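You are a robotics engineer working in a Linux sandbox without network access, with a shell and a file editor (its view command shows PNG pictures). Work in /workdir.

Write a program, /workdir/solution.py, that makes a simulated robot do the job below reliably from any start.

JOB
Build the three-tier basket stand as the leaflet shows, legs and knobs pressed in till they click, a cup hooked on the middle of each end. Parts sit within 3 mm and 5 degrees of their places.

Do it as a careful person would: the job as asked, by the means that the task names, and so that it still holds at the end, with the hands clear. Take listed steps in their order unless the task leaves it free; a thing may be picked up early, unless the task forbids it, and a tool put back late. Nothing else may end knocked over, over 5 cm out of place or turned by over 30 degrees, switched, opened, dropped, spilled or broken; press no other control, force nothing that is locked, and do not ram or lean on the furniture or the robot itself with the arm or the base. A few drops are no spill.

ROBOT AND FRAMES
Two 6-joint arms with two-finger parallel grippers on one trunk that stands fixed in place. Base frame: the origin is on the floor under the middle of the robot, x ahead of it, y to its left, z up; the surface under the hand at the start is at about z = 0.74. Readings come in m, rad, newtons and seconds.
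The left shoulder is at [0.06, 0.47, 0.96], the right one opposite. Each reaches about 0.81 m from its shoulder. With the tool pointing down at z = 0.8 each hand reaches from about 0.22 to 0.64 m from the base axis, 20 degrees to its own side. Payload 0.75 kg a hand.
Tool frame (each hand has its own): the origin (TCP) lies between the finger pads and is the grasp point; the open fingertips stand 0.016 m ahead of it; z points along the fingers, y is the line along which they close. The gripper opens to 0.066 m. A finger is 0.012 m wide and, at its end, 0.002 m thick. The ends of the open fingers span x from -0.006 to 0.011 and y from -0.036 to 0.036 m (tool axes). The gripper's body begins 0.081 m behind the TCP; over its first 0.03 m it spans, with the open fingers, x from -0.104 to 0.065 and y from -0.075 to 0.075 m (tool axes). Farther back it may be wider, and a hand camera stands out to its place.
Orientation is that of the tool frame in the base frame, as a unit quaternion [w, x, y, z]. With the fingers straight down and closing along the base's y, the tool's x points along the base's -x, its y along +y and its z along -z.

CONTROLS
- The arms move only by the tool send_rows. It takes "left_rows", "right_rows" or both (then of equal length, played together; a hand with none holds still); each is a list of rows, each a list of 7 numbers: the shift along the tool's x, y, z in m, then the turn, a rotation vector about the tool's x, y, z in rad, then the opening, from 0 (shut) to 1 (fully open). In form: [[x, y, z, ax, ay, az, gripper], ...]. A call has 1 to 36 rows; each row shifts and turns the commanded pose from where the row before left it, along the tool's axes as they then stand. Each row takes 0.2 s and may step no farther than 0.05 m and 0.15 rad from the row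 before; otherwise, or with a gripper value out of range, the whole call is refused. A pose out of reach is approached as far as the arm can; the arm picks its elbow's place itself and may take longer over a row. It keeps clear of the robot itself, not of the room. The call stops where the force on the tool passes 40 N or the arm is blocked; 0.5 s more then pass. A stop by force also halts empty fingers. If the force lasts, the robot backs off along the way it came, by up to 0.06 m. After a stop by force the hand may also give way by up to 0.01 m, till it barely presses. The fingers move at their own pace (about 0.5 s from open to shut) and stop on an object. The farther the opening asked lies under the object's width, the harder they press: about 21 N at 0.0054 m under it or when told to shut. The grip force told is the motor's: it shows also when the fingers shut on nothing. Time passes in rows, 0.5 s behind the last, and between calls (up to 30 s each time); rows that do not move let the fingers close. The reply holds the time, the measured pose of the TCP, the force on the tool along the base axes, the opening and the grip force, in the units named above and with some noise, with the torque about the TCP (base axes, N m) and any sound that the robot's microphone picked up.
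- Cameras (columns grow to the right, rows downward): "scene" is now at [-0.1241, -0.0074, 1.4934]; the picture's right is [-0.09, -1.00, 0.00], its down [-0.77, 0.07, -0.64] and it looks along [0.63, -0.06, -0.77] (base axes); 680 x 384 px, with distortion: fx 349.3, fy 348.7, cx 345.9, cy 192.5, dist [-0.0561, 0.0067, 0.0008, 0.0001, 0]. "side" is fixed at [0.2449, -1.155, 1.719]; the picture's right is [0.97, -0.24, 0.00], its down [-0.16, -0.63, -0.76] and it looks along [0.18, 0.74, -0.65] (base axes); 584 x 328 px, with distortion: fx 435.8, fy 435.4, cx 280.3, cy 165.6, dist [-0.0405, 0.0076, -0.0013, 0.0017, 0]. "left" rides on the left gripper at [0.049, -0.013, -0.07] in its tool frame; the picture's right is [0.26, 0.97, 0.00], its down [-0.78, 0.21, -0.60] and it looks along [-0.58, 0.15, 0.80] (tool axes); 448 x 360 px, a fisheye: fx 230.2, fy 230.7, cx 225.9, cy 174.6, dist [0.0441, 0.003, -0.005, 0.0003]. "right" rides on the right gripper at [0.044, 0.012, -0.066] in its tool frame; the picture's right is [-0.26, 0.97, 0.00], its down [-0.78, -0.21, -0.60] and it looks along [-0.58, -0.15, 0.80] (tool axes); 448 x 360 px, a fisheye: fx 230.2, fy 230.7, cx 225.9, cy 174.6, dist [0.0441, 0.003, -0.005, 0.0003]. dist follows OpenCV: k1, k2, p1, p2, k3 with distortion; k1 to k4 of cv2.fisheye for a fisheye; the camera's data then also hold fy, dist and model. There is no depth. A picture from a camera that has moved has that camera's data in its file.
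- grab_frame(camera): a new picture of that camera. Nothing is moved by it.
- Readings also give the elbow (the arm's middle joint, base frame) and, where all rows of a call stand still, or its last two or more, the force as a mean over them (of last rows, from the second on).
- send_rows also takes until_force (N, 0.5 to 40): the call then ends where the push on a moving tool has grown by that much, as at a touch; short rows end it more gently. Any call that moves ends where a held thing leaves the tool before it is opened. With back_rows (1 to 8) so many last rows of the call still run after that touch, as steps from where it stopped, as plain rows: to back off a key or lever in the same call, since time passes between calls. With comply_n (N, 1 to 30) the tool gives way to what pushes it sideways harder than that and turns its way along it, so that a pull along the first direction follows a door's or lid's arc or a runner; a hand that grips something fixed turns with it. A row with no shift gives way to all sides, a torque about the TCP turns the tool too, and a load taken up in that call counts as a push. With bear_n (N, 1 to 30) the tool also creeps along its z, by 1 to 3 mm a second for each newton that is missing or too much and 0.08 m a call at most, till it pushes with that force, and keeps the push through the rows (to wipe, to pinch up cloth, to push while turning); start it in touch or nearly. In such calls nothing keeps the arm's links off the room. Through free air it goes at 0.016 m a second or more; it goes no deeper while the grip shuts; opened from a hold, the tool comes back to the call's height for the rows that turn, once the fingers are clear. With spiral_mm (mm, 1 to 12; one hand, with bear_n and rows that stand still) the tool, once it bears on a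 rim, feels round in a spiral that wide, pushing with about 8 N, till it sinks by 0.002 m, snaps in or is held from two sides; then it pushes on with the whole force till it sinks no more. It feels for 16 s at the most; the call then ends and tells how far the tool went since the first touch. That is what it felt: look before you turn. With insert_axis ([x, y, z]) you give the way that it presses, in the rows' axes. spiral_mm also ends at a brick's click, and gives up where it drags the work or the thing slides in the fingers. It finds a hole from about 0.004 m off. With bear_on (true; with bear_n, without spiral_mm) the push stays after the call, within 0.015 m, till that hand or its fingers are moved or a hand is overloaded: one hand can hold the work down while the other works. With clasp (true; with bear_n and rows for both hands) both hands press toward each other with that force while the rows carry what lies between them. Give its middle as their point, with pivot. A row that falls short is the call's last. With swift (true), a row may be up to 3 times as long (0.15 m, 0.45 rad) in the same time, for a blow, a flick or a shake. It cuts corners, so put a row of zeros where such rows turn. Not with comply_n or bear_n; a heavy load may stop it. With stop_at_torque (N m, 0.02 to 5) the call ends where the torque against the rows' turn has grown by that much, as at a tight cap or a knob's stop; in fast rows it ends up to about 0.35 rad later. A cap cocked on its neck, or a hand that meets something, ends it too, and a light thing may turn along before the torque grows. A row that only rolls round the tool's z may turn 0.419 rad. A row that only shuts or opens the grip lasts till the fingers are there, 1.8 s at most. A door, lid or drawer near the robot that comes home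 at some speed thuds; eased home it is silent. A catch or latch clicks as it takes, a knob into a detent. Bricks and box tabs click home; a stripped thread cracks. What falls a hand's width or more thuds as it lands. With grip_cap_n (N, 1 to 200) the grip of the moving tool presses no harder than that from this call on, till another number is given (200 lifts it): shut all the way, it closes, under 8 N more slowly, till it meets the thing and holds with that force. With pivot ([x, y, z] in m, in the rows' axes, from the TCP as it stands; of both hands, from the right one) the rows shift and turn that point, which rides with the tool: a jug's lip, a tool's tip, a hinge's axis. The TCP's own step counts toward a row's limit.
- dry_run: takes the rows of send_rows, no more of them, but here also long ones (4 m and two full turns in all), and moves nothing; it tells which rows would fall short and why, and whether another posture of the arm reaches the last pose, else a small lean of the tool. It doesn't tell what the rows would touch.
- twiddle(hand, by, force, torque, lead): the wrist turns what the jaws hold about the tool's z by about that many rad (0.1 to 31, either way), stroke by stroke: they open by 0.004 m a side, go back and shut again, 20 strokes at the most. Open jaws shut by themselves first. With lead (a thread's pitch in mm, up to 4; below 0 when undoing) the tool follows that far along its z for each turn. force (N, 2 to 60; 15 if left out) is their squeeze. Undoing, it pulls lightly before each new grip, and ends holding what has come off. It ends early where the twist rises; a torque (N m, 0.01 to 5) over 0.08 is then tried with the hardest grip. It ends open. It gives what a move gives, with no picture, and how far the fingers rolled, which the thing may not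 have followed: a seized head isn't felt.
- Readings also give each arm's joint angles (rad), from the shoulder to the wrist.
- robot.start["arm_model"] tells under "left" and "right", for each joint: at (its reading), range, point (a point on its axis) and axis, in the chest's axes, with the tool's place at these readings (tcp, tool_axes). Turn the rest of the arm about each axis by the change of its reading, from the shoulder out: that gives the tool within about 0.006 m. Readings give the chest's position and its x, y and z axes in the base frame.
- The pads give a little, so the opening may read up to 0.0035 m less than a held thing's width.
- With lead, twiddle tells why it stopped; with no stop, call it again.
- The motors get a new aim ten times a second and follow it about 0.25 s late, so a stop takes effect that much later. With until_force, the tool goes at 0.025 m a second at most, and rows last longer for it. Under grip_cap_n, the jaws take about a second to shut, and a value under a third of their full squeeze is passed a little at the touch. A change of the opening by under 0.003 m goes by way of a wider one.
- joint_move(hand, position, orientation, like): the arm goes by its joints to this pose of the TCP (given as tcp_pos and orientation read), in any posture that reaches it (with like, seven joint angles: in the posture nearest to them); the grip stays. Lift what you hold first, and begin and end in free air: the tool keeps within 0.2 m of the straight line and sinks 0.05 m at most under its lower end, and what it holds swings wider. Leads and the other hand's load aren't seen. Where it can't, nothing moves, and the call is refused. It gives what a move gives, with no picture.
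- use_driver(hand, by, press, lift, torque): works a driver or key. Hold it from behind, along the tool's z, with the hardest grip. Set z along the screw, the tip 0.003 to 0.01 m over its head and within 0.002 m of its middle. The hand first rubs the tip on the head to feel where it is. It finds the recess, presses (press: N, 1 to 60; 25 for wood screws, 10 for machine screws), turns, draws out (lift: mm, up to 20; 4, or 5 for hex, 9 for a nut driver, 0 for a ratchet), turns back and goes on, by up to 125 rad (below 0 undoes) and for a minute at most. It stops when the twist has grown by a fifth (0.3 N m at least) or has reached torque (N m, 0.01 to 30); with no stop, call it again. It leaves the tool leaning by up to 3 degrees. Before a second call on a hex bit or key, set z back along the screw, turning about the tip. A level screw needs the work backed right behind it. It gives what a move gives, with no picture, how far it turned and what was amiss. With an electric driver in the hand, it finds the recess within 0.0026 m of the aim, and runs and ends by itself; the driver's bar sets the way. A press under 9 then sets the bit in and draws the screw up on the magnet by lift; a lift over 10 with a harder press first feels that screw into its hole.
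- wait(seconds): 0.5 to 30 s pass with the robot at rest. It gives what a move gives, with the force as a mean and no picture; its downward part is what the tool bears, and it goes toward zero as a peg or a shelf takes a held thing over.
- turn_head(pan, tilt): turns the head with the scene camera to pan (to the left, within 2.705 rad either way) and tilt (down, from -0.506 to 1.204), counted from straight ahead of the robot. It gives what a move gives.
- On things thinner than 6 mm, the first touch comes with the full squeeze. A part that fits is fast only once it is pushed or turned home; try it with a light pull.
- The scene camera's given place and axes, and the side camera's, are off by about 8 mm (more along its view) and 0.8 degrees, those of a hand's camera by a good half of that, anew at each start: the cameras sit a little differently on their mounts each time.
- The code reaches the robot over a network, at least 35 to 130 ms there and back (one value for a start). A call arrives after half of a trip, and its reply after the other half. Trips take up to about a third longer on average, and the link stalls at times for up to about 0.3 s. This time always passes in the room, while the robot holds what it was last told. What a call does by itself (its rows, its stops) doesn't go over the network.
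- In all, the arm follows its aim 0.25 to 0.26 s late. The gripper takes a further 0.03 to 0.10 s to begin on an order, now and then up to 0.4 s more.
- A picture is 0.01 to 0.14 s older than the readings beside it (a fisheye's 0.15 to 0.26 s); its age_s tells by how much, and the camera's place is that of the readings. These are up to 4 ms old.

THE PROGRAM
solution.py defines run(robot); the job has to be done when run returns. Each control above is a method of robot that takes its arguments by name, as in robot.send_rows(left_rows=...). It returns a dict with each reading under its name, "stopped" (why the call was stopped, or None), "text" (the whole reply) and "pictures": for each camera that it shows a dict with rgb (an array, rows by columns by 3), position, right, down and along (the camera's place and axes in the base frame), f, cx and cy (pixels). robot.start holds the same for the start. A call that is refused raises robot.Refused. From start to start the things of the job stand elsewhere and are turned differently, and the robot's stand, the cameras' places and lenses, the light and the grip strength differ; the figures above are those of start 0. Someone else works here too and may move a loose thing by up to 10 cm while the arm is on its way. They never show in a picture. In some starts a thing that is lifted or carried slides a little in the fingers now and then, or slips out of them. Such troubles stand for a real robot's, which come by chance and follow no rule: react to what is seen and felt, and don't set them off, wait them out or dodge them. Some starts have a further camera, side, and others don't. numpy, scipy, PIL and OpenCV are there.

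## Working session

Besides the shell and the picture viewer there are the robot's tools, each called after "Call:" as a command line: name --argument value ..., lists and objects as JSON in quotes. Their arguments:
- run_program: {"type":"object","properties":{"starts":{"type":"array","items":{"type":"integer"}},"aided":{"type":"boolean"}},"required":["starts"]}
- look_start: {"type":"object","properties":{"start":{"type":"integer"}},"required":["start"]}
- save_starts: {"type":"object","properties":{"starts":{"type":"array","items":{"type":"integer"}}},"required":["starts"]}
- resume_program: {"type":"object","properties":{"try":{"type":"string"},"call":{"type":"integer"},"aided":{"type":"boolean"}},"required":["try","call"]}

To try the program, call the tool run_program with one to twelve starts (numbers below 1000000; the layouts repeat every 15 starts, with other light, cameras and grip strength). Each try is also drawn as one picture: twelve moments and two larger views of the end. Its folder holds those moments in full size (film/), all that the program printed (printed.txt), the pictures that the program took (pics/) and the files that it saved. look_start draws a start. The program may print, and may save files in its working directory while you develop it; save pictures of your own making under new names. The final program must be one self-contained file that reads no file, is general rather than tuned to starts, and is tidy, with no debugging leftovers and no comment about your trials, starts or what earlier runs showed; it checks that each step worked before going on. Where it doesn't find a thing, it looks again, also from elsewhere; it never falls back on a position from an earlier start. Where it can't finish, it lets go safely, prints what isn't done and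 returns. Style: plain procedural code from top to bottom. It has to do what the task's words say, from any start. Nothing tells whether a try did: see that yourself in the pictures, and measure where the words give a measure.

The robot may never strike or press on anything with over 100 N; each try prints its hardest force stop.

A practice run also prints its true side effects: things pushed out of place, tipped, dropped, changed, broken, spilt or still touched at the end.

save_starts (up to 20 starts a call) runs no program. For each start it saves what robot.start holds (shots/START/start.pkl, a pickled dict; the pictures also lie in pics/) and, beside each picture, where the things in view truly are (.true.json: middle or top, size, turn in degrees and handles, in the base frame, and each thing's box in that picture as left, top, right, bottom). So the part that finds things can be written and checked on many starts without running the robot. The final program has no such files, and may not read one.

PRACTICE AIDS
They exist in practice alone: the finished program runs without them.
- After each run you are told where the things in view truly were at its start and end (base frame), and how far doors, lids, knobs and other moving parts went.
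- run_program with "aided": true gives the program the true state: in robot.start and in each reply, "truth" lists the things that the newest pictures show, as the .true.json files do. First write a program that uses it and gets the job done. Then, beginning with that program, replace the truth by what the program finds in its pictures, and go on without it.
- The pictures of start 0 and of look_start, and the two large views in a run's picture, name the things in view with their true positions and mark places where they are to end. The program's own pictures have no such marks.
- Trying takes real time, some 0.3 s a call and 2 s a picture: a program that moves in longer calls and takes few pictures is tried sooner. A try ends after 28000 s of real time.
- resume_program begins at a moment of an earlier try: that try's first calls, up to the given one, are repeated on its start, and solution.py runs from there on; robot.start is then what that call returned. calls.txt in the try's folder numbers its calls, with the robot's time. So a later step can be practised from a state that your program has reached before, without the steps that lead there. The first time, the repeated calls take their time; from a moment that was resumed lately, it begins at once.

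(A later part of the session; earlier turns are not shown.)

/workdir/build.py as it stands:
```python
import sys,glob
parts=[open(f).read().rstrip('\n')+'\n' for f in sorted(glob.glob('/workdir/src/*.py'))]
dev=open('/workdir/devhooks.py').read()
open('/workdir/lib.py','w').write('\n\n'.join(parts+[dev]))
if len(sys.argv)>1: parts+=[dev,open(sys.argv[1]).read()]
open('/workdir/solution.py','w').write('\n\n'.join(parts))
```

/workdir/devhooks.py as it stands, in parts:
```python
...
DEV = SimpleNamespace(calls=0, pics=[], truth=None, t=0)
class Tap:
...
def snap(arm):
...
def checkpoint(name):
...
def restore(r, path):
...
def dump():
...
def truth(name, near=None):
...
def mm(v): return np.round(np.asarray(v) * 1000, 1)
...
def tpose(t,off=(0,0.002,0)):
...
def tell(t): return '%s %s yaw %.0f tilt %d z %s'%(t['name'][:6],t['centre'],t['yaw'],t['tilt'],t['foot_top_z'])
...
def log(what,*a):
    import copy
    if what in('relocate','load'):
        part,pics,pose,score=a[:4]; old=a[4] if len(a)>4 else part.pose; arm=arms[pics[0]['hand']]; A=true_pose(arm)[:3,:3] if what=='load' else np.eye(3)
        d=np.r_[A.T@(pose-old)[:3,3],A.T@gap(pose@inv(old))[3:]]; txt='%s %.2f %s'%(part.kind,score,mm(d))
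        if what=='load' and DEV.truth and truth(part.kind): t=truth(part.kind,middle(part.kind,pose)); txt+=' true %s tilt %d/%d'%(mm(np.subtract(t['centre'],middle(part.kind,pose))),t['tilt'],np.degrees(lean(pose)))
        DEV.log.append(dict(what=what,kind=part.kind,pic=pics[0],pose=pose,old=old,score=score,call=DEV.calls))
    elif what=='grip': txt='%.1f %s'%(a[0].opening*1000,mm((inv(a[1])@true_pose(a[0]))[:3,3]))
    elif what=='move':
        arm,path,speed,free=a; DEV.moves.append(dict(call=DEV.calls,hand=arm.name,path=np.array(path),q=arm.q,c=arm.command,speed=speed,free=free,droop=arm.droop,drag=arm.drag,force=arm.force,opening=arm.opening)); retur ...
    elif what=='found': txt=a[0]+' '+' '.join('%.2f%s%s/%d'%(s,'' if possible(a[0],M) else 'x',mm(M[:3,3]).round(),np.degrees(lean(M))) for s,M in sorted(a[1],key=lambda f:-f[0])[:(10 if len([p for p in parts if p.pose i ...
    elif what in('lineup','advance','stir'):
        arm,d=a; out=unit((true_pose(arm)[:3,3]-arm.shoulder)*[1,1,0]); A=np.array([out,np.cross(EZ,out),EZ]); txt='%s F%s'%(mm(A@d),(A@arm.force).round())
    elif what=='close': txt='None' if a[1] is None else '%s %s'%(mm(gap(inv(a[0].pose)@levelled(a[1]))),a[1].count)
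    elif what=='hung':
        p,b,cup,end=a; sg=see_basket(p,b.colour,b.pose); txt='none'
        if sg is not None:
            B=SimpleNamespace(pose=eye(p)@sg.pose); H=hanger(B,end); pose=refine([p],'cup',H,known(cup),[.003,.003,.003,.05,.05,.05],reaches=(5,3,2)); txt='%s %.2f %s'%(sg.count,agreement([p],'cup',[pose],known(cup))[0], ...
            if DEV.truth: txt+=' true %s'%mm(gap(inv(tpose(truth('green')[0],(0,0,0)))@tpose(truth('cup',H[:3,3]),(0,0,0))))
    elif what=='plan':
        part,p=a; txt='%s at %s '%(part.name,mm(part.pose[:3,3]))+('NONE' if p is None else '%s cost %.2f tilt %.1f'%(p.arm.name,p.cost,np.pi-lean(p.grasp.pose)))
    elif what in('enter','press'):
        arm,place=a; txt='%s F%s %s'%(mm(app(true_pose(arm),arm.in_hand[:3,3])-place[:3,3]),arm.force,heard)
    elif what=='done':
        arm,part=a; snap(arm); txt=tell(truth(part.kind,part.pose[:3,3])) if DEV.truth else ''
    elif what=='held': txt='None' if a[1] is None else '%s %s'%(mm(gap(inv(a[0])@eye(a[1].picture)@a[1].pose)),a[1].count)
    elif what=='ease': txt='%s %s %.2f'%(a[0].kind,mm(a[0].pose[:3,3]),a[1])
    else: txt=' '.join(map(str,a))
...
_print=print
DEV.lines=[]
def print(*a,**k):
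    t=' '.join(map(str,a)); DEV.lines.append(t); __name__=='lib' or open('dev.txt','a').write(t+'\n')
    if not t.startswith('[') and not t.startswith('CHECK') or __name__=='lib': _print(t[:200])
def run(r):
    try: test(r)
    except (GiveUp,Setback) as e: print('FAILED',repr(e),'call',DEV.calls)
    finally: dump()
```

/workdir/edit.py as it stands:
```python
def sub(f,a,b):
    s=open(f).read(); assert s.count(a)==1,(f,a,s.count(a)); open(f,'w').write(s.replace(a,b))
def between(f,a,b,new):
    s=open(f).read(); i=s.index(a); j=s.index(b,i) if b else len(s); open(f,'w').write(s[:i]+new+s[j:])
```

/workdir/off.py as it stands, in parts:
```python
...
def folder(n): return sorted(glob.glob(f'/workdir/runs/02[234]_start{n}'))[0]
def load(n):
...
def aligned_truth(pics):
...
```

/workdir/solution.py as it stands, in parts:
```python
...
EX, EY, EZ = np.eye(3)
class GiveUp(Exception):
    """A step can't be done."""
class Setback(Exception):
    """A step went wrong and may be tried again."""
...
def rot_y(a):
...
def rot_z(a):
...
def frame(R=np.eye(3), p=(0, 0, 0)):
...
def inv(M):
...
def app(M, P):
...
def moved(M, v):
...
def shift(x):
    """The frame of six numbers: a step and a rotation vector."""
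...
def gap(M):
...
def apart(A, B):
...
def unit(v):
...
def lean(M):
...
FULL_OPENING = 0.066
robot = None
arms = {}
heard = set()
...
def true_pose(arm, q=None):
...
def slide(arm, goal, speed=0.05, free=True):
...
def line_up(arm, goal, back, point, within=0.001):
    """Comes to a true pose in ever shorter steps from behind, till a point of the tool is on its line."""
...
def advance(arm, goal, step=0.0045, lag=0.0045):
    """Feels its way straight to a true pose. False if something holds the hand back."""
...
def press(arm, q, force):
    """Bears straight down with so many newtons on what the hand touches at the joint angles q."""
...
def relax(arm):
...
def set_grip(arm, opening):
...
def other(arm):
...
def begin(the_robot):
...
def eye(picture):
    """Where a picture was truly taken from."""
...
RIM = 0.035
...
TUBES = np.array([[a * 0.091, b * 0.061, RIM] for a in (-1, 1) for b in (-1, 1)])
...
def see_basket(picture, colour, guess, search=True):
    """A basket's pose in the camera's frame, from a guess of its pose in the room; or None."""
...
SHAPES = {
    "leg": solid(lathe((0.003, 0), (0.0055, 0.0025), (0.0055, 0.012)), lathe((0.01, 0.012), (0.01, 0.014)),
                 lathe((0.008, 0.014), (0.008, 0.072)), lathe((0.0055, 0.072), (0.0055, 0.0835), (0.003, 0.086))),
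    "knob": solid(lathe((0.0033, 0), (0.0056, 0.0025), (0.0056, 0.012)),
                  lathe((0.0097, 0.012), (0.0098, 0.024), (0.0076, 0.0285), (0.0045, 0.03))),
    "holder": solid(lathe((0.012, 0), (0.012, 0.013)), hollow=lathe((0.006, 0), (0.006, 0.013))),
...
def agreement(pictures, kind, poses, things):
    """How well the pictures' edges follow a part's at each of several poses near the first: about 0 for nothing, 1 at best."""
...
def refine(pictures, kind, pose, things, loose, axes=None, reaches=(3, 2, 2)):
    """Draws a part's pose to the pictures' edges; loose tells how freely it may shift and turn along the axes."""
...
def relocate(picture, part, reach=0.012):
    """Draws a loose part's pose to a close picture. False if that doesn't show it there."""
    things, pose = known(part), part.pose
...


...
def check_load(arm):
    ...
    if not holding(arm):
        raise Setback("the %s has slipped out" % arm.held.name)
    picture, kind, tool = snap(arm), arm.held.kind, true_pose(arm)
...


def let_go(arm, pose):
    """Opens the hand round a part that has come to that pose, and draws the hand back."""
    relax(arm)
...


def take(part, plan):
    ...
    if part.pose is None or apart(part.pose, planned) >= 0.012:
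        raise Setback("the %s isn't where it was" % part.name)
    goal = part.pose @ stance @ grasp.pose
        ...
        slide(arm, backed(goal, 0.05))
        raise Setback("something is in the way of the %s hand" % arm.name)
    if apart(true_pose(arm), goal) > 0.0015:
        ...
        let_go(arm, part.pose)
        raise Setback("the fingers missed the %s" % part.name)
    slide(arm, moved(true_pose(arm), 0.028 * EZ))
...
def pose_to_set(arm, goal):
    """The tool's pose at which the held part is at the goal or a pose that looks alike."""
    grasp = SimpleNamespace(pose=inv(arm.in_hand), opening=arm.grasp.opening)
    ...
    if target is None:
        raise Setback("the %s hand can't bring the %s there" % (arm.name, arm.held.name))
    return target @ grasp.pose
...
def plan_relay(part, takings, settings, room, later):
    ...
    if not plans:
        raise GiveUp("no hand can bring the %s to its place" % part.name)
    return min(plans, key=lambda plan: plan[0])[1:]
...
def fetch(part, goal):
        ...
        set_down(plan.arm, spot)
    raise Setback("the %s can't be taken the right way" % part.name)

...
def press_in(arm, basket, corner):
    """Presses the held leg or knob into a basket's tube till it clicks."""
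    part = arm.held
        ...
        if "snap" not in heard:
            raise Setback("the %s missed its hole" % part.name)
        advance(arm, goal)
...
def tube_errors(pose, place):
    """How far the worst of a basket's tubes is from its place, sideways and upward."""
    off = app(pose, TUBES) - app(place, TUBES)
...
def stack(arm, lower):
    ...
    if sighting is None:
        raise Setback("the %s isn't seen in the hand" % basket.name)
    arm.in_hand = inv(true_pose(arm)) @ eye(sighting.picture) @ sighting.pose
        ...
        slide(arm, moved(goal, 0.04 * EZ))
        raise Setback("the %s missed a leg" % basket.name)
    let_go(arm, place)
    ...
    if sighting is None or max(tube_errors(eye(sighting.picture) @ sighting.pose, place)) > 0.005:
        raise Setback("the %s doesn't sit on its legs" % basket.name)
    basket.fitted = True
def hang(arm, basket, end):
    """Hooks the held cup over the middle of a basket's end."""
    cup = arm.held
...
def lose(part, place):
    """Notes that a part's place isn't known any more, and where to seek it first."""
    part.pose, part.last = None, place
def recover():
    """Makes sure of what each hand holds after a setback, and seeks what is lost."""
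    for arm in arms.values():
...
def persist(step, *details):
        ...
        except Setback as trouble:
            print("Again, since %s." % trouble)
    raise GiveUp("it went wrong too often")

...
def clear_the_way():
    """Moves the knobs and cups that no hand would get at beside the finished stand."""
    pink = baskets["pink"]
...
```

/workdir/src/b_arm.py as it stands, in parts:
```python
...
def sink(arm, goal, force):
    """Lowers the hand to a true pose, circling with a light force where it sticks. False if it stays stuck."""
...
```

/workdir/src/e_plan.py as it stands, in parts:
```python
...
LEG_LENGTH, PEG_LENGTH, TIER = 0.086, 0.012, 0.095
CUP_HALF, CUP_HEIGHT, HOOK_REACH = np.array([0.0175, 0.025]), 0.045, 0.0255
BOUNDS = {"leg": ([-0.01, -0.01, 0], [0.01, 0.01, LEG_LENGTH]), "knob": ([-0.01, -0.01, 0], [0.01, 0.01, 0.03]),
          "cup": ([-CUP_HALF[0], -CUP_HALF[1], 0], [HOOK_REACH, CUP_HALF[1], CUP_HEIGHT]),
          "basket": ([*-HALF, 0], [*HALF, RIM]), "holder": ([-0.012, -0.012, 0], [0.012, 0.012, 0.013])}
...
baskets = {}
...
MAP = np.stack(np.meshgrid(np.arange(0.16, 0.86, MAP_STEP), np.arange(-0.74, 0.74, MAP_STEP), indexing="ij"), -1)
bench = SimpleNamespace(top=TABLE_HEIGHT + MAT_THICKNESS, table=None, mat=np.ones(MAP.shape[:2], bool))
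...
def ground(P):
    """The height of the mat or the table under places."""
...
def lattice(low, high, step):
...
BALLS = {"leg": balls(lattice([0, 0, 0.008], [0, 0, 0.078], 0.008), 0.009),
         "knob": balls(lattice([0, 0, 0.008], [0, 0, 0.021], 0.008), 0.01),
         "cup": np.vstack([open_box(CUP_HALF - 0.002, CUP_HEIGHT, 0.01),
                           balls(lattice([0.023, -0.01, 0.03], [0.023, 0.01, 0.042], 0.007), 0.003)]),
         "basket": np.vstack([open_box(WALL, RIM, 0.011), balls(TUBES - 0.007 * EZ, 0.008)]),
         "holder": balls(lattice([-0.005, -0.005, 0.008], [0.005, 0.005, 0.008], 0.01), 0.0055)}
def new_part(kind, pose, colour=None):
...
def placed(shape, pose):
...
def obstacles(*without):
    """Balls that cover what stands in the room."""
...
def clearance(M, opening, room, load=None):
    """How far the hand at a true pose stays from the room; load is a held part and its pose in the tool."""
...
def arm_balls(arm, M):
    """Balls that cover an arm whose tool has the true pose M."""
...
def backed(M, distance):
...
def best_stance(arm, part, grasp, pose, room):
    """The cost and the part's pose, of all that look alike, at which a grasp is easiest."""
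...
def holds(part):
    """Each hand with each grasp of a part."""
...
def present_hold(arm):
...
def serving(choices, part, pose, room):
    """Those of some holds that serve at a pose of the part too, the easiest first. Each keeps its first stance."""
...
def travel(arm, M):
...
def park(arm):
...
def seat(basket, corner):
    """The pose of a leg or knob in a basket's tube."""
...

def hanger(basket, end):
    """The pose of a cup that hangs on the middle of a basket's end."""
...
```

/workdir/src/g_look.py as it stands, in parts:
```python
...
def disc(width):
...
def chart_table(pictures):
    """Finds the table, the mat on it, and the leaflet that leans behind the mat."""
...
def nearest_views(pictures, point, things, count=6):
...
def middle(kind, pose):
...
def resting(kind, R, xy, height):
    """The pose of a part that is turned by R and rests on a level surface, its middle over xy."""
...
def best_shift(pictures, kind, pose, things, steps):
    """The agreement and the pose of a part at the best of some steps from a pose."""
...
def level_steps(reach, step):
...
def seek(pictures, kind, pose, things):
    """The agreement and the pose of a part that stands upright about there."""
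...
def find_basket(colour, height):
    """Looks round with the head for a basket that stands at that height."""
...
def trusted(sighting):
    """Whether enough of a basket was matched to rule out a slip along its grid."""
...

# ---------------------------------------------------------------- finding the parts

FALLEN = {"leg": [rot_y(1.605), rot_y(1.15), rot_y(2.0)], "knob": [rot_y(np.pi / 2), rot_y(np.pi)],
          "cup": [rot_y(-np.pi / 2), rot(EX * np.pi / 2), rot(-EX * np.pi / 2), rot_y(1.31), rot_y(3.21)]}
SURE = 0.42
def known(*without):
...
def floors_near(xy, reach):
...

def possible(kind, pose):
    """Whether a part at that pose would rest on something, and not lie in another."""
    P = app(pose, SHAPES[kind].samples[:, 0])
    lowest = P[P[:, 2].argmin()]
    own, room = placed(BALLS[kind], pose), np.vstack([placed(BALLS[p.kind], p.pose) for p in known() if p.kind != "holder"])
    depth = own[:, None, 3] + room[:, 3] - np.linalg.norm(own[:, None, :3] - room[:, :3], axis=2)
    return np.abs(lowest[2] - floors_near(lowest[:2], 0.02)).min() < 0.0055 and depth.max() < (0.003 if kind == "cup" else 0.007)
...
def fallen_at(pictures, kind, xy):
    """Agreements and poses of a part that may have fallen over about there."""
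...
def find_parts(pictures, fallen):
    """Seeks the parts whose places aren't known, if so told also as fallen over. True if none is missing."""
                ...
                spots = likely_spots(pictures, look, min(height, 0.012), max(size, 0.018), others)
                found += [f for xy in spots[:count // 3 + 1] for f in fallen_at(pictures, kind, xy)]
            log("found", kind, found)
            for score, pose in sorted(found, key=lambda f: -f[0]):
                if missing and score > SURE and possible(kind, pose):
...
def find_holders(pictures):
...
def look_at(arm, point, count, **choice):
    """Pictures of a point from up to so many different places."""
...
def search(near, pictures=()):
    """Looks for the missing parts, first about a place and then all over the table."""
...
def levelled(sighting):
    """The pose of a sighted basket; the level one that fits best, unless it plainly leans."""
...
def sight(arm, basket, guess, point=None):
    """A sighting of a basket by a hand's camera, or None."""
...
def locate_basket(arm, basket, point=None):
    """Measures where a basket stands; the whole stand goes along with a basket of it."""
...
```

```bash
cd /workdir; cat > src/h_job.py <<'E'
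# ---------------------------------------------------------------- taking and setting down

def relocate(picture, part):
    """Draws a loose part's pose to a close picture. False if that doesn't show it there."""
    if part.kind == "basket":
        sighting = see_basket(picture, part.colour, part.pose)
        log("close", part, sighting)
        return sighting is not None and sighting.count[0] > 12 and apart(levelled(sighting), part.pose) < 0.006
    things = known(part)
    pose = best_shift([picture], part.kind, part.pose, things, level_steps(0.012, 0.001))[1]
    turn = [0.005, 0.005, 0.05] if part.kind == "cup" or lean(pose) > 0.3 else [1e-5] * 3
    pose = refine([picture], part.kind, pose, things, [0.003, 0.003, 0.0004] + turn, reaches=(4, 3, 2))
    score = agreement([picture], part.kind, [pose], things)[0]
    log("relocate", part, [picture], pose, score)
    if score > 0.35:
        part.pose = pose
    return score > 0.35


def lose(part, place):
    """Notes that a part's place isn't known any more, and where to seek it first."""
    part.pose, part.last = None, place


def holding(arm):
    return arm.held is not None and max(arm.grasp.width - 0.004, 0.0008) < arm.opening < arm.grasp.width + 0.003


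def check_load(arm):
    """Measures from the hand's own picture whether a small part has slid or turned in the fingers."""
    if not holding(arm):
        raise Setback("the %s has slipped out" % arm.held.name)
    picture, kind, tool = snap(arm), arm.held.kind, true_pose(arm)
    outward = unit(np.cross(EZ, tool[:3, 1]))
    axes = frame(np.c_[-outward, tool[:3, 1], np.cross(tool[:3, 1], outward)], app(tool, arm.grasp.at))
    steps, found = lattice([0, -0.0015, -0.012], [0, 0.0015, 0.004], 0.0005), []
    steps = steps[np.argsort(np.linalg.norm(steps, axis=1))]
    for turn in [0] if kind == "knob" else np.arange(-4, 5) * 0.08:
        poses = [axes @ frame(rot_y(turn), step) @ inv(axes) @ tool @ arm.gripped for step in steps]
        merits = agreement([picture], kind, poses, []) - 8 * np.linalg.norm(steps, axis=1) - 0.08 * (turn != 0)
        found.append((merits.max(), turn, poses[merits.argmax()]))
    _, turn, pose = max(found, key=lambda f: f[0])
    pose = refine([picture], kind, pose, [], [0.0003, 0.001, 0.001, 0.002, 0.02 if turn else 0.002, 0.005], axes)
    score = agreement([picture], kind, [pose], [])[0]
    log("load", arm.held, [picture], pose, score, tool @ arm.gripped)
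    if score > 0.3:
        arm.in_hand = inv(tool) @ pose


def let_go(arm, pose):
    """Opens the hand round a part that has come to that pose, and draws the hand back."""
    relax(arm)
    set_grip(arm, arm.grasp.opening)
    arm.held.pose, arm.held = pose, None
    slide(arm, backed(true_pose(arm), 0.05), 0.08)


def grip(part, hold, planned):
    """Looks closely at a part, comes to it along the fingers and shuts them. The hold was chosen for the planned pose."""
    arm, grasp, stance = hold.arm, hold.grasp, inv(planned) @ hold.stance
    if apart(part.pose, planned) < 0.012:
        travel(arm, backed(part.pose @ stance @ grasp.pose, 0.05))
        if not relocate(snap(arm), part):
            lose(part, planned)
    if part.pose is None or apart(part.pose, planned) >= 0.012:
        raise Setback("the %s isn't where it was" % part.name)
    goal = part.pose @ stance @ grasp.pose
    line_up(arm, backed(goal, 0.027), -goal[:3, 2], grasp.at, 0.0015)
    if not advance(arm, goal, 0.008, 0.005) and not advance(arm, goal, 0.011, 0.007):
        slide(arm, backed(goal, 0.05))
        raise Setback("something is in the way of the %s hand" % arm.name)
    for _ in range(2):
        if apart(true_pose(arm), goal) > 0.0015:
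            slide(arm, goal)
    arm.in_hand = arm.gripped = shift(gap(inv(true_pose(arm)) @ goal) * [1, 0, 1, 0, 1, 0]) @ inv(grasp.pose)
    set_grip(arm, 0)
    arm.held, arm.grasp, arm.taken_from = part, grasp, part.pose
    heard.clear()
    log("grip", arm, goal)
    if not holding(arm):
        let_go(arm, part.pose)
        raise Setback("the fingers missed the %s" % part.name)


def take(part, hold):
    """Picks a part up, unless the hand has it already."""
    arm, planned = hold.arm, part.pose
    if arm.held is part:
        return
    park(other(arm))
    set_grip(arm, hold.grasp.opening)
    if part.kind == "basket":
        locate_basket(arm, part)
    grip(part, hold, planned)
    slide(arm, moved(true_pose(arm), 0.028 * EZ))
    if part.kind != "basket":
        check_load(arm)


def pose_to_set(arm, goal):
    """The tool's pose at which the held part is at the goal or a pose that looks alike."""
    for hold in serving([present_hold(arm)], arm.held, goal, obstacles()):
        return hold.stance @ hold.grasp.pose
    raise Setback("the %s hand can't bring the %s there" % (arm.name, arm.held.name))


def set_down(arm, pose):
    travel(arm, moved(pose_to_set(arm, pose), 0.028 * EZ))
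    if arm.held.kind != "basket":
        check_load(arm)
    goal = pose_to_set(arm, pose)
    if arm.held.kind == "leg" and lean(pose) < 0.1:
        line_up(arm, moved(goal, 0.017 * EZ), EZ, arm.in_hand[:3, 3])
        if not sink(arm, moved(goal, 0.002 * EZ), 2):
            slide(arm, moved(goal, 0.028 * EZ))
            raise Setback("the leg missed its holder")
    else:
        slide(arm, moved(goal, 0.009 * EZ))
        advance(arm, moved(goal, -0.003 * EZ), 0.003, 0.002)
    let_go(arm, moved(pose, (true_pose(arm) - goal)[:3, 3] * [1, 1, 0]))


def free_spots(part, room):
    """Lists of poses in which a small part can rest well clear of all else: standing, and lying."""
    size = np.linalg.norm(np.ptp(BOUNDS[part.kind], axis=0)[:3 if part.kind == "leg" else 2]) / 2
    flat = sum(cv2.erode(area.astype(np.uint8), disc(2 * size + 0.04)) for area in (bench.mat, bench.table & ~bench.mat)) > 0
    spots = [xy for xy in MAP[::7, ::7][flat[::7, ::7]] if (np.linalg.norm(room[:, :2] - xy, axis=1) - room[:, 3]).min() > size + 0.028]
    turns = [rot_z(k * np.pi / 4) for k in range(8)]
    standing = [resting(part.kind, R, xy, ground(xy)) for xy in spots for R in (turns if part.kind == "cup" else turns[:1])]
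    if part.kind == "leg":
        standing = [moved(h.pose, 0.001 * EZ) for h in known() if h.kind == "holder"
                    and all(apart(h.pose, p.pose) > 0.02 for p in known(part) if p.kind != "holder")]
    return standing, [resting(part.kind, R @ FALLEN[part.kind][0], xy, ground(xy)) for xy in spots for R in turns]


def relay(part, takings, settings, later):
    """Moves a small part by one of the takings to a place from which one of the settings can take it on."""
    def rough(pose):
        reach = [min(np.linalg.norm(pose[:2, 3] - h.arm.shoulder[:2]) for h in (some[0], some[-1])) for some in (takings, settings)]
        return max(*reach, 0.5) + 0.2 * apart(pose, part.pose)

    room = obstacles(part)
    for spots in free_spots(part, np.vstack([room, later])) if takings and settings else ():
        plans = []
        for pose in sorted(spots, key=rough)[:160]:
            first = serving(takings, part, pose, room)
            second = first and serving(settings, part, pose, later)
            if second:
                plans.append((first[0].cost + second[0].cost, first[0], pose))
            if len(plans) == 12:
                break
        if plans:
            _, hold, pose = min(plans, key=lambda plan: plan[0])
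            log("relay", part, hold, pose)
            take(part, hold)
            return set_down(hold.arm, pose)
    raise GiveUp("no hand can bring the %s to its place" % part.name)


def hand_over(basket, takings, goal):
    """Passes a basket in the air from the hand that gets at it to the one that gets at its place."""
    def takers(giver, tool, pose):
        choices = serving([h for h in holds(basket) if h.arm is not giver], basket, pose, np.vstack([room, arm_balls(giver, tool)]))
        choices = serving([h for h in choices if apart(h.stance @ h.grasp.pose, tool) > 0.18], basket, goal, room)
        return [h for h in choices if clearance(h.stance @ h.grasp.pose, 0, room, (basket, inv(h.grasp.pose))) > 0.03]

    def plans():
        for x, z in itertools.product((0.31, 0.27, 0.36), (0.13, 0.25)):
            pose = frame(rot_z(np.pi / 2), [x, 0, bench.top + z])
            for hold in serving(takings, basket, pose, room)[:40]:
                tool = best_stance(hold.arm, basket, hold.grasp, pose, room)[1] @ hold.grasp.pose
                if abs(tool[1, 3]) > 0.09 and takers(hold.arm, tool, pose):
                    yield hold, pose

    room = obstacles(basket)
    for hold, pose in plans():
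        giver, taker = hold.arm, other(hold.arm)
        log("relay", basket, hold, pose)
        take(basket, hold)
        travel(giver, pose_to_set(giver, pose))
        set_grip(taker, FULL_OPENING)
        sighting = sight(taker, basket, true_pose(giver) @ giver.in_hand)
        if sighting is not None:
            basket.pose = levelled(sighting)
            for hold in takers(giver, true_pose(giver), basket.pose):
                set_grip(taker, hold.grasp.opening)
                grip(basket, hold, basket.pose)
                let_go(giver, basket.pose)
                return park(giver)
        raise Setback("the %s can't be passed on" % basket.name)
    raise GiveUp("no hand can bring the %s to its place" % basket.name)


def carrier():
    return next((arm for arm in arms.values() if arm.held is not None), None)


def fetch(part, goal):
    """Gets a part into a hand that can set it at the goal, if need be by way of other places. Gives the arm."""
    for _ in range(5):
        room, arm = obstacles(part), carrier()
        takings = serving(holds(part), part, part.pose, room) if arm is None else [present_hold(arm)]
        direct = serving(takings, part, goal, room)
        if arm is None:
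            log("plan", part, direct[0] if direct else None)
        if direct and arm is not None:
            return arm
        if direct:
            take(part, direct[0])
        elif part.kind == "basket":
            hand_over(part, takings, goal)
        else:
            relay(part, takings, serving(holds(part), part, goal, room), room)
    raise Setback("the %s can't be taken the right way" % part.name)


def put_away(arm):
    """Sets what a hand holds on a free spot, or else where it was taken from."""
    part, here = arm.held, true_pose(arm)
    for spots in (() if part.kind == "basket" else free_spots(part, obstacles())) + ([arm.taken_from],):
        for pose in sorted(spots, key=lambda pose: apart(pose, here))[:200]:
            if any(hold.cost < 2 for hold in serving([present_hold(arm)], part, pose, obstacles())):
                return set_down(arm, pose)


# ---------------------------------------------------------------- fitting a part

def press_in(arm, basket, corner):
    """Presses the held leg or knob into a basket's tube till it clicks."""
    part = arm.held
    if "snap" not in heard:
        locate_basket(arm, basket, app(basket.pose, TUBES[corner] * 0.5))
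        travel(arm, moved(pose_to_set(arm, seat(basket, corner)), 0.028 * EZ))
        check_load(arm)
        goal = pose_to_set(arm, seat(basket, corner))
        line_up(arm, moved(goal, 0.015 * EZ), EZ, arm.in_hand[:3, 3])
        entered, q = sink(arm, moved(goal, 0.002 * EZ), 3), arm.q
        log("enter", arm, seat(basket, corner))
        for force in (4, 8, 12):
            if entered and "snap" not in heard:
                press(arm, q, force)
                log("press", arm, seat(basket, corner))
        if "snap" not in heard:
            relax(arm)
            if "snap" not in heard:
                slide(arm, moved(true_pose(arm), 0.014 * EZ))
            if "snap" not in heard:
                raise Setback("the %s %s" % (part.name, "didn't click" if entered else "missed its hole"))
            advance(arm, goal)
    part.fitted = True
    let_go(arm, seat(basket, corner))
    log("done", arm, part)


def tube_errors(sighting, place):
    """How far the worst of a basket's tubes is from its place, sideways and upward."""
    off = app(eye(sighting.picture) @ sighting.pose, TUBES) - app(place, TUBES)
    return np.linalg.norm(off[:, :2], axis=1).max(), off[:, 2].max()


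def stack(arm, lower):
    """Sets the held basket on the legs that stand in the lower one, while the other hand's camera watches."""
    basket, observer = arm.held, other(arm)
    locate_basket(observer, lower)
    park(observer)
    place = moved(lower.pose, TIER * EZ)
    travel(arm, moved(pose_to_set(arm, place), 0.04 * EZ))
    sighting = sight(observer, basket, true_pose(arm) @ arm.in_hand)
    if sighting is None:
        raise Setback("the %s isn't seen in the hand" % basket.name)
    log("held", true_pose(arm) @ arm.in_hand, sighting)
    arm.in_hand = inv(true_pose(arm)) @ eye(sighting.picture) @ sighting.pose
    goal = pose_to_set(arm, place)
    place = goal @ arm.in_hand
    line_up(arm, moved(goal, 0.019 * EZ), EZ, arm.in_hand[:3, 3])
    lowered = sink(arm, moved(goal, 0.001 * EZ), 2)
    sighting = see_basket(snap(observer), basket.colour, place)
    log("held", place, sighting)
    if tube_errors(sighting, place)[1] > 0.008 if trusted(sighting) else not lowered:
        slide(arm, moved(goal, 0.04 * EZ))
        raise Setback("the %s missed a leg" % basket.name)
    let_go(arm, place)
    sighting = sight(observer, basket, place)
    log("held", place, sighting)
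    if sighting is None or tube_errors(sighting, levelled(sighting))[1] > 0.003 or tube_errors(sighting, place)[1] > 0.006:
        raise Setback("the %s doesn't sit on its legs" % basket.name)
    basket.fitted = True
    log("done", arm, basket)


def see_hung(arm, cup, basket, end):
    """The pose of a cup on a basket's end, measured against the basket in the same pictures; or None."""
    pictures, place = [], hanger(basket, end)
    for picture in look_at(arm, app(basket.pose, [end * 0.07, 0, RIM]), 3):
        sighting = see_basket(picture, basket.colour, basket.pose)
        if trusted(sighting):
            pictures.append(dict(picture, eye=basket.pose @ inv(sighting.pose)))
    things = known(cup)
    pose = best_shift(pictures, "cup", place, things, np.outer(np.arange(-20, 21) * 0.001, place[:3, 1]))[1]
    pose = refine(pictures, "cup", pose, things, [0.0003, 0.003, 0.0003, 0.002, 0.005, 0.002], place @ frame(p=[HOOK_REACH, 0, CUP_HEIGHT]))
    score = agreement(pictures, "cup", [pose], things)[0]
    log("hung", pictures, basket, place, pose, score)
    return pose if score > SURE else None


def hang(arm, basket, end):
    """Hooks the held cup over the middle of a basket's end."""
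    cup = arm.held
    locate_basket(arm, basket, app(basket.pose, [end * 0.04, 0, RIM]))
    place = hanger(basket, end)
    outward = -place[:3, 0]
    travel(arm, moved(pose_to_set(arm, place), 0.033 * EZ + 0.008 * outward))
    check_load(arm)
    goal = pose_to_set(arm, place)
    line_up(arm, moved(goal, 0.019 * EZ + 0.004 * outward), EZ, middle("cup", arm.in_hand))
    for up, out in ((0.017, -0.0015), (0.008, -0.0025), (0.001, -0.001)):
        advance(arm, moved(goal, up * EZ + out * outward))
        log("enter", arm, place)
    if (true_pose(arm) - goal)[2, 3] > 0.007:
        slide(arm, moved(goal, 0.033 * EZ))
        raise Setback("the cup's hook missed the rim")
    let_go(arm, place)
    cup.pose = see_hung(arm, cup, basket, end)
    if cup.pose is None:
        lose(cup, place)
    if cup.pose is None or abs((inv(place) @ cup.pose)[1, 3]) > 0.002:
        raise Setback("the cup doesn't hang on the middle of the end")
    cup.fitted = True
    log("done", arm, cup)


# ---------------------------------------------------------------- the job

def recover():
    """Makes sure of what each hand holds after a setback, and seeks what is lost."""
    for arm in arms.values():
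        if arm.held is not None and not holding(arm):
            lose(arm.held, true_pose(arm) @ arm.in_hand)
            arm.held = None
    for part in parts:
        if part.pose is None and carrier() is not None and carrier().held is part:
            part.pose = true_pose(carrier()) @ carrier().in_hand
        elif part.pose is None and part.kind == "basket":
            part.pose = find_basket(part.colour, bench.top)
        elif part.pose is None:
            search(part.last[:2, 3])


def persist(step, *details):
    """Does a step, and begins it again after a setback; now and then with the part taken anew."""
    for attempt in range(1, 13):
        try:
            arm = carrier()
            if attempt % 4 == 0 and arm is not None and holding(arm) and "snap" not in heard:
                part = arm.held
                put_away(arm)
                if arm.held is None:
                    lose(part, part.pose)
            recover()
            return step(*details)
        except Setback as trouble:
            print("Again, since %s." % trouble)
    raise GiveUp("it went wrong too often")


def nearest_part(kind, places):
    """The part that a hand holds, or else the loose one for the first of the places, leaving suitable ones for the others."""
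    if carrier() is not None:
        return carrier().held
    loose = [p for p in known() if p.kind == kind and not p.fitted]
    return loose[linear_sum_assignment([[apart(place, p.pose) ** 2 for p in loose] for place in places])[1][0]]


def fill_corner(kind, basket):
    corners = sorted(empty_corners(basket), key=lambda c: -round(seat(basket, c)[0, 3], 1))
    if corners:
        places = [seat(basket, c) for c in corners]
        press_in(fetch(nearest_part(kind, places), places[0]), basket, corners[0])


def fill_corners(kind, colour):
    while empty_corners(baskets[colour]):
        persist(fill_corner, kind, baskets[colour])


def add_basket(colour, lower):
    persist(lambda: stack(fetch(baskets[colour], moved(baskets[lower].pose, TIER * EZ)), baskets[lower]))


def add_cup(end, colour):
    basket = baskets[colour]
    ends = [end] + [-end] * (sum(p.kind == "cup" and not p.fitted for p in parts) - 1)
    persist(lambda: hang(fetch(nearest_part("cup", [hanger(basket, e) for e in ends]), hanger(basket, end)), basket, end))


def clear_the_way():
    """Moves the knobs and cups that no hand would get at beside the finished stand."""
    tiers = [moved(baskets["pink"].pose, k * TIER * EZ) for k in range(3)]
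    stand = [placed(BALLS["basket"], M) for M in tiers]
    stand += [placed(BALLS["leg"], M @ frame(p=tube - PEG_LENGTH * EZ)) for M in tiers[:2] for tube in TUBES]
    top = SimpleNamespace(pose=tiers[2])
    for part in [p for p in parts if p.kind in ("knob", "cup")]:
        later = np.vstack([obstacles(part, *[p for p in parts if p.kind in ("leg", "basket")])] + stand)
        if all(hold.cost > 2 for hold in serving(holds(part), part, part.pose, later)):
            places = [seat(top, c) for c in range(4)] if part.kind == "knob" else [hanger(top, e) for e in (-1, 1)]
            settings = serving(holds(part), part, min(places, key=lambda place: apart(place, part.pose)), later)
            takings = serving(holds(part), part, part.pose, obstacles(part)) if carrier() is None else [present_hold(carrier())]
            relay(part, takings, settings, later)


STEPS = [("finding the parts", survey), ("making room", persist, clear_the_way),
         ("the lower legs", fill_corners, "leg", "pink"), ("the yellow basket", add_basket, "yellow", "pink"),
         ("the upper legs", fill_corners, "leg", "yellow"), ("the green basket", add_basket, "green", "yellow"),
         ("the knobs", fill_corners, "knob", "green"),
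         ("the first cup", add_cup, -1, "green"), ("the second cup", add_cup, 1, "green")]


def withdraw():
    """Leaves the hands empty and clear of the work."""
    for arm in arms.values():
        for _ in range(3):
            try:
                if holding(arm) and "snap" not in heard:
                    put_away(arm)
                if arm.held is not None:
                    advance(arm, moved(true_pose(arm), (bench.top - true_pose(arm)[2, 3]) * EZ))
                    let_go(arm, true_pose(arm) @ arm.in_hand)
                park(arm)
                break
            except Setback as trouble:
                print("While clearing away, %s." % trouble)


def run(robot):
    begin(robot)
    for done, (name, step, *details) in enumerate(STEPS):
        try:
            step(*details)
        except (GiveUp, Setback, robot.Refused) as trouble:
            print("Stopped, since %s. Not done: %s." % (trouble, ", ".join(s[0] for s in STEPS[done:])))
            break
        print("Done: %s." % name)
    withdraw()
E
python3 - <<'E'
from edit import *
f='src/e_plan.py'
sub(f,'''def hanger(''','''def empty_corners(basket):
    return [c for c in range(4) if all(apart(p.pose, seat(basket, c)) > 0.005 for p in parts if p.fitted)]


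def hanger(''')
f='src/g_look.py'
sub(f,'''    P = app(pose, SHAPES[kind].samples[:, 0])
    lowest = P[P[:, 2].argmin()]
    own, room = placed(BALLS[kind], pose), np.vstack([placed(BALLS[p.kind], p.pose) for p in known() if p.kind != "holder"])
''','''    if any(apart(pose, place) < 0.006 for place in open_seats()):
        return all(apart(pose, p.pose) > 0.01 for p in known())
    P = app(pose, SHAPES[kind].samples[:, 0])
    lowest = P[P[:, 2].argmin()]
    own, room = placed(BALLS[kind], pose), np.vstack([placed(BALLS[p.kind], p.pose) for p in known() if p.kind != "holder"])
''')
sub(f,'''def possible(''','''def open_seats():
    top = max((b for b in baskets.values() if b.fitted), key=lambda b: b.pose[2, 3])
    return [seat(top, c) for c in empty_corners(top)]


def possible(''')
sub(f,'''                found += [f for xy in spots[:count // 3 + 1] for f in fallen_at(pictures, kind, xy)]
''','''                found += [f for xy in spots[:count // 3 + 1] for f in fallen_at(pictures, kind, xy)]
                found += [seek(nearest_views(pictures, middle(kind, place), others), kind, place, others) for place in open_seats() if kind != "cup"]
''')
f='devhooks.py'
between(f,"    elif what=='hung':","    elif what=='plan':",'''    elif what=='hung':
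        pics,b,H,pose,score=a; txt='%d %.2f %s'%(len(pics),score,mm(gap(inv(H)@pose)))
        if DEV.truth and truth('green') and truth('cup'): txt+=' true %s'%mm(gap(inv(tpose(truth('cup',H[:3,3]),(0,0,0)))@tpose(truth('green')[0],(0,0,0))))[:3]
    elif what=='relay': txt='%s by %s cost %.2f tilt %.1f to %s lean %.1f'%(a[0].name,a[1].arm.name,a[1].cost,np.pi-lean(a[1].grasp.pose),mm(a[2][:3,3]),lean(a[2]))
''')
sub(f,"arm,part=a; snap(arm); txt=tell(truth(part.kind,part.pose[:3,3])) if DEV.truth else ''","arm,part=a; txt=part.name; checkpoint('%s%d'%(part.kind,sum(p.fitted and p.kind==part.kind for p in parts)))")
between(f,"def print(*a,**k):",None,'''def print(*a,**k):
    t=' '.join(map(str,a)); DEV.lines.append(t); __name__=='lib' or open('dev.txt','a').write(t+'\\n')
    if __name__!='lib' and t.startswith(('Again','Stopped','Done: find','Done: mak')): checkpoint('c%d'%DEV.calls); t='%d %s'%(DEV.calls,t)
    if not t.startswith(('[','CHECK','Done')) and not ' Done' in t or __name__=='lib': _print(t[:200])
_run=run
def go_on(r,first):
    g=globals(); g['begin']=lambda r:None; del STEPS[:first]; _run(r)
def run(r):
    try: test(r)
    except (GiveUp,Setback) as e: print('FAILED',repr(e),'call',DEV.calls)
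    finally: dump(); print('end call',DEV.calls,'t',DEV.t)
''')
E
cat > full.py <<'E'
def test(r):
    r=Tap(r); DEV.truth=r.start.get('truth'); _run(r)
E
python3 build.py full.py && python3 -c "import lib"; python3 -m pyflakes solution.py 2>&1 | head
```

```text
python3.13: No module named pyflakes
```

```bash
cd /workdir; cat > t_survey.py <<'E'
import sys,time
from off import *
for n in map(int,sys.argv[2:]):
    pics=load(n); t=time.time(); baskets['pink'].fitted=True; chart_table(pics)
    for kind in ["leg"] * 8 + ["knob"] * 4 + ["cup"] * 2: new_part(kind,None)
    if sys.argv[1]=='0': lib.log=lambda *a:None
    ok=find_parts(pics,sys.argv[1]=='1'); find_holders(pics)
    T=aligned_truth(pics); err=[]
    for p in parts:
        if p.kind in('leg','knob','cup') and p.pose is not None:
            d,tt=min(((np.linalg.norm(c-middle(p.kind,p.pose)),t_) for k,c,t_ in T if k==p.kind),key=lambda x:x[0]); err.append((d,abs(tt['tilt']-np.degrees(lean(p.pose)))))
    print(n,ok,'maxerr %.1f tilt %.0f'%(1000*max(e[0] for e in err),max(e[1] for e in err)),'holders',sum(p.kind=='holder' for p in parts),'%.0fs'%(time.time()-t),flush=True)
E
(python3 t_survey.py 0 0 1 2 3 4 5 6 7 > tmp/s1.txt 2>&1 &  python3 t_survey.py 0 8 9 10 11 12 13 14 > tmp/s2.txt 2>&1; wait); cat tmp/s1.txt tmp/s2.txt
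```

```text
0 True maxerr 3.9 tilt 2 holders 12 25s
1 True maxerr 3.7 tilt 2 holders 12 20s
2 True maxerr 2.7 tilt 2 holders 12 21s
3 True maxerr 3.1 tilt 4 holders 12 24s
4 True maxerr 4.3 tilt 2 holders 12 23s
5 False maxerr 3.1 tilt 1 holders 12 25s
6 True maxerr 3.2 tilt 3 holders 12 23s
7 True maxerr 3.2 tilt 2 holders 12 15s
8 False maxerr 3.5 tilt 1 holders 12 20s
9 True maxerr 3.0 tilt 1 holders 12 27s
10 False maxerr 5.7 tilt 3 holders 12 25s
11 True maxerr 5.0 tilt 1 holders 12 24s
12 True maxerr 4.5 tilt 2 holders 12 25s
13 True maxerr 3.8 tilt 3 holders 12 20s
14 True maxerr 3.8 tilt 2 holders 12 23s
```

```bash
cd /workdir
sed -i "s/    if sys.argv\[1\]=='0': lib.log=lambda \*a:None/    if sys.argv[1]=='0': lib.log=lambda *a:None\n    else: lib.print=lambda *a:sys.stdout.write(' '.join(a)+'\\\\n')/" t_survey.py; python3 t_survey.py 2 5 8 > tmp/s1.txt 2>&1 & python3 t_survey.py 2 10 > tmp/s2.txt 2>&1; wait; cat tmp/s1.txt tmp/s2.txt | cut -c1-420
```

```text
[0] found leg 0.71[ 568. -147.  750.]/0 0.70[566. 145. 750.]/0 0.68[ 568. -194.  751.]/0 0.67[565. 191. 750.]/0 0.66[565. 238. 750.]/0 0.63[565. 286. 749.]/0 0.61[ 569. -242.  751.]/0 0.46[ 570. -289.  751.]/0 0.37[ 303. -225.  748.]/0 0.21[ 308. -229.  738.]/0
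[0] found cup 0.76[ 524. -388.  747.]/17 0.74x[636. 369. 739.]/15 0.18[ 690. -192.  736.]/4 0.17x[715. -69. 735.]/8
[0] found knob 0.76[523. 140. 748.]/0 0.68[ 302. -224.  741.]/0 0.68[290. 135. 739.]/0 0.65[ 513. -135.  749.]/0 0.53[ 304. -225.  746.]/0 0.48[290. 133. 747.]/0 0.22[692. -68. 744.]/0 0.21[ 679. -185.  743.]/0 0.19[ 814. -248.  740.]/0 0.13[808. -52. 741.]/0
5 False maxerr 3.1 tilt 1 holders 12 24s
[0] found leg 0.71[ 524. -444.  753.]/0 0.69[521. 129. 754.]/0 0.68[ 524. -302.  753.]/0 0.68[ 524. -350.  752.]/0 0.63[ 524. -397.  752.]/0 0.63[521.  82. 754.]/0 0.63[524. -11. 752.]/0 0.63[522.  36. 753.]/0 0.24[216. 155. 741.]/0 0.16[ 682. -135.  742.]/0
[0] found cup 0.82[385. 300. 743.]/1 0.81x[ 553. -535.  751.]/1 0.21x[ 672. -260.  741.]/15 0.18x[ 671. -148.  734.]/4
[0] found knob 0.83[ 361. -108.  750.]/0 0.77[ 286. -160.  751.]/0 0.77[479.   9. 751.]/0 0.72[ 339. -252.  751.]/0 0.48[ 680. -261.  745.]/0 0.45x[ 520. -396.  747.]/0 0.27[ 288. -157.  742.]/0 0.26[ 639. -260.  744.]/0 0.25[ 642. -142.  744.]/0 0.06[ 220. -394.  742.]/0
8 False maxerr 3.5 tilt 1 holders 12 15s
[0] found leg 0.70x[568. 180. 756.]/0 0.70[ 572. -299.  753.]/0 0.70[569.  86. 754.]/0 0.66[ 572. -252.  753.]/0 0.66[569. 134. 754.]/0 0.64[ 572. -346.  753.]/0 0.62[ 572. -394.  753.]/0 0.60[572.  40. 753.]/0 0.31x[ 251. -431.  735.]/0 0.26x[ 313. -452.  749.]/0
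[0] found cup 0.84[529. 237. 754.]/0 0.78[ 714. -413.  742.]/2 0.20[ 713. -296.  742.]/2 0.18x[ 737. -181.  712.]/6
[0] found knob 0.82[ 471. -248.  751.]/0 0.79[380.  71. 752.]/0 0.76[448.  85. 751.]/0 0.74[310. -34. 742.]/0 0.74[310. -34. 742.]/0 0.49x[ 570. -393.  744.]/0 0.25[ 292. -398.  749.]/0 0.24[ 689. -173.  743.]/0 0.21[ 289. -390.  741.]/0 0.19[ 693. -290.  745.]/0
10 False maxerr 5.7 tilt 3 holders 12 25s
```

```bash
cd /workdir; cat > t9.py <<'E'
from off import *
ims=[]
for n in (5,8):
    f=folder(n); restore(None,f+'/ck_parts.pkl'); pics=pickle.load(open(f+'/pics.pkl','rb'))
    for p in parts:
        if p.kind=='cup':
            P=app(p.pose,SHAPES['cup'].samples[:,0]); lo=P[P[:,2].argmin()]; print(n,mm(p.pose[:3,3]),mm(lo),mm(floors_near(lo[:2],.02)),mm(bench.top))
    print([(mm(c),t['tilt'],t['foot_top_z']) for k,c,t in aligned_truth(pics) if k=='cup'])
for n in range(15):
    f=folder(n); restore(None,f+'/ck_parts.pkl'); r=cv2.minAreaRect(MAP[bench.mat].astype(np.float32)); print(n,mm(r[0]),mm(sorted(r[1])),mm(np.array(r[0])-baskets['pink'].pose[:2,3]))
E
python3 t9.py
```

```text
5 [636.  369.4 738.7] [662.  364.4 731.9] [738.6] 747.6
5 [ 524.  -387.5  747. ] [ 517.2 -413.7  738.9] [738.6] 747.6
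[(array([ 524.7, -392.3,  768.6]), 16, [0.74, 0.799]), (array([638.8, 372.3, 765.6]), 11, [0.74, 0.794])]
8 [ 552.6 -535.   751.4] [ 568.4 -558.5  750.6] [740.5] 749.5
8 [385.4 299.5 742.9] [379.  272.9 742.4] [740.5] 749.5
[(array([ 553.2, -531.1,  771.5]), 0, [0.749, 0.794]), (array([380.7, 296.8, 762.5]), 0, [0.74, 0.785])]
0 [ 457.5 -110.5] [308.2 762.3] [-40.1  -1.1]
1 [ 449.8 -110.4] [323.6 762.2] [-50.8  -1. ]
2 [ 460.8 -111.7] [333.8 769.8] [-47.5  -2.7]
3 [455.5 -62. ] [315. 756.] [-45.3  -1.2]
4 [ 409.1 -156.3] [327.2 765.3] [-46.5  -0.6]
5 [463.3  -3.1] [311.9 763.2] [-38.3  -0.9]
6 [416.6 -64.5] [321.3 763.7] [-33.8   0.4]
7 [457.  -15.5] [300. 759.] [-42.   -1.9]
8 [ 420.4 -160.3] [303.3 755.6] [-38.3  -3. ]
9 [ 511.5 -166.1] [315.5 762.2] [-43.1  -0.9]
10 [ 460.  -108.6] [327.4 759.5] [-47.1  -1.8]
11 [ 464.5 -110. ] [315. 756.] [-37.8  -1.1]
12 [ 457.  -108.5] [300. 759.] [-41.3  -1.3]
13 [410.5 -59. ] [309. 756.] [-40.6  -2. ]
14 [ 458.5 -114.5] [303. 765.] [-42.7  -5.6]
```

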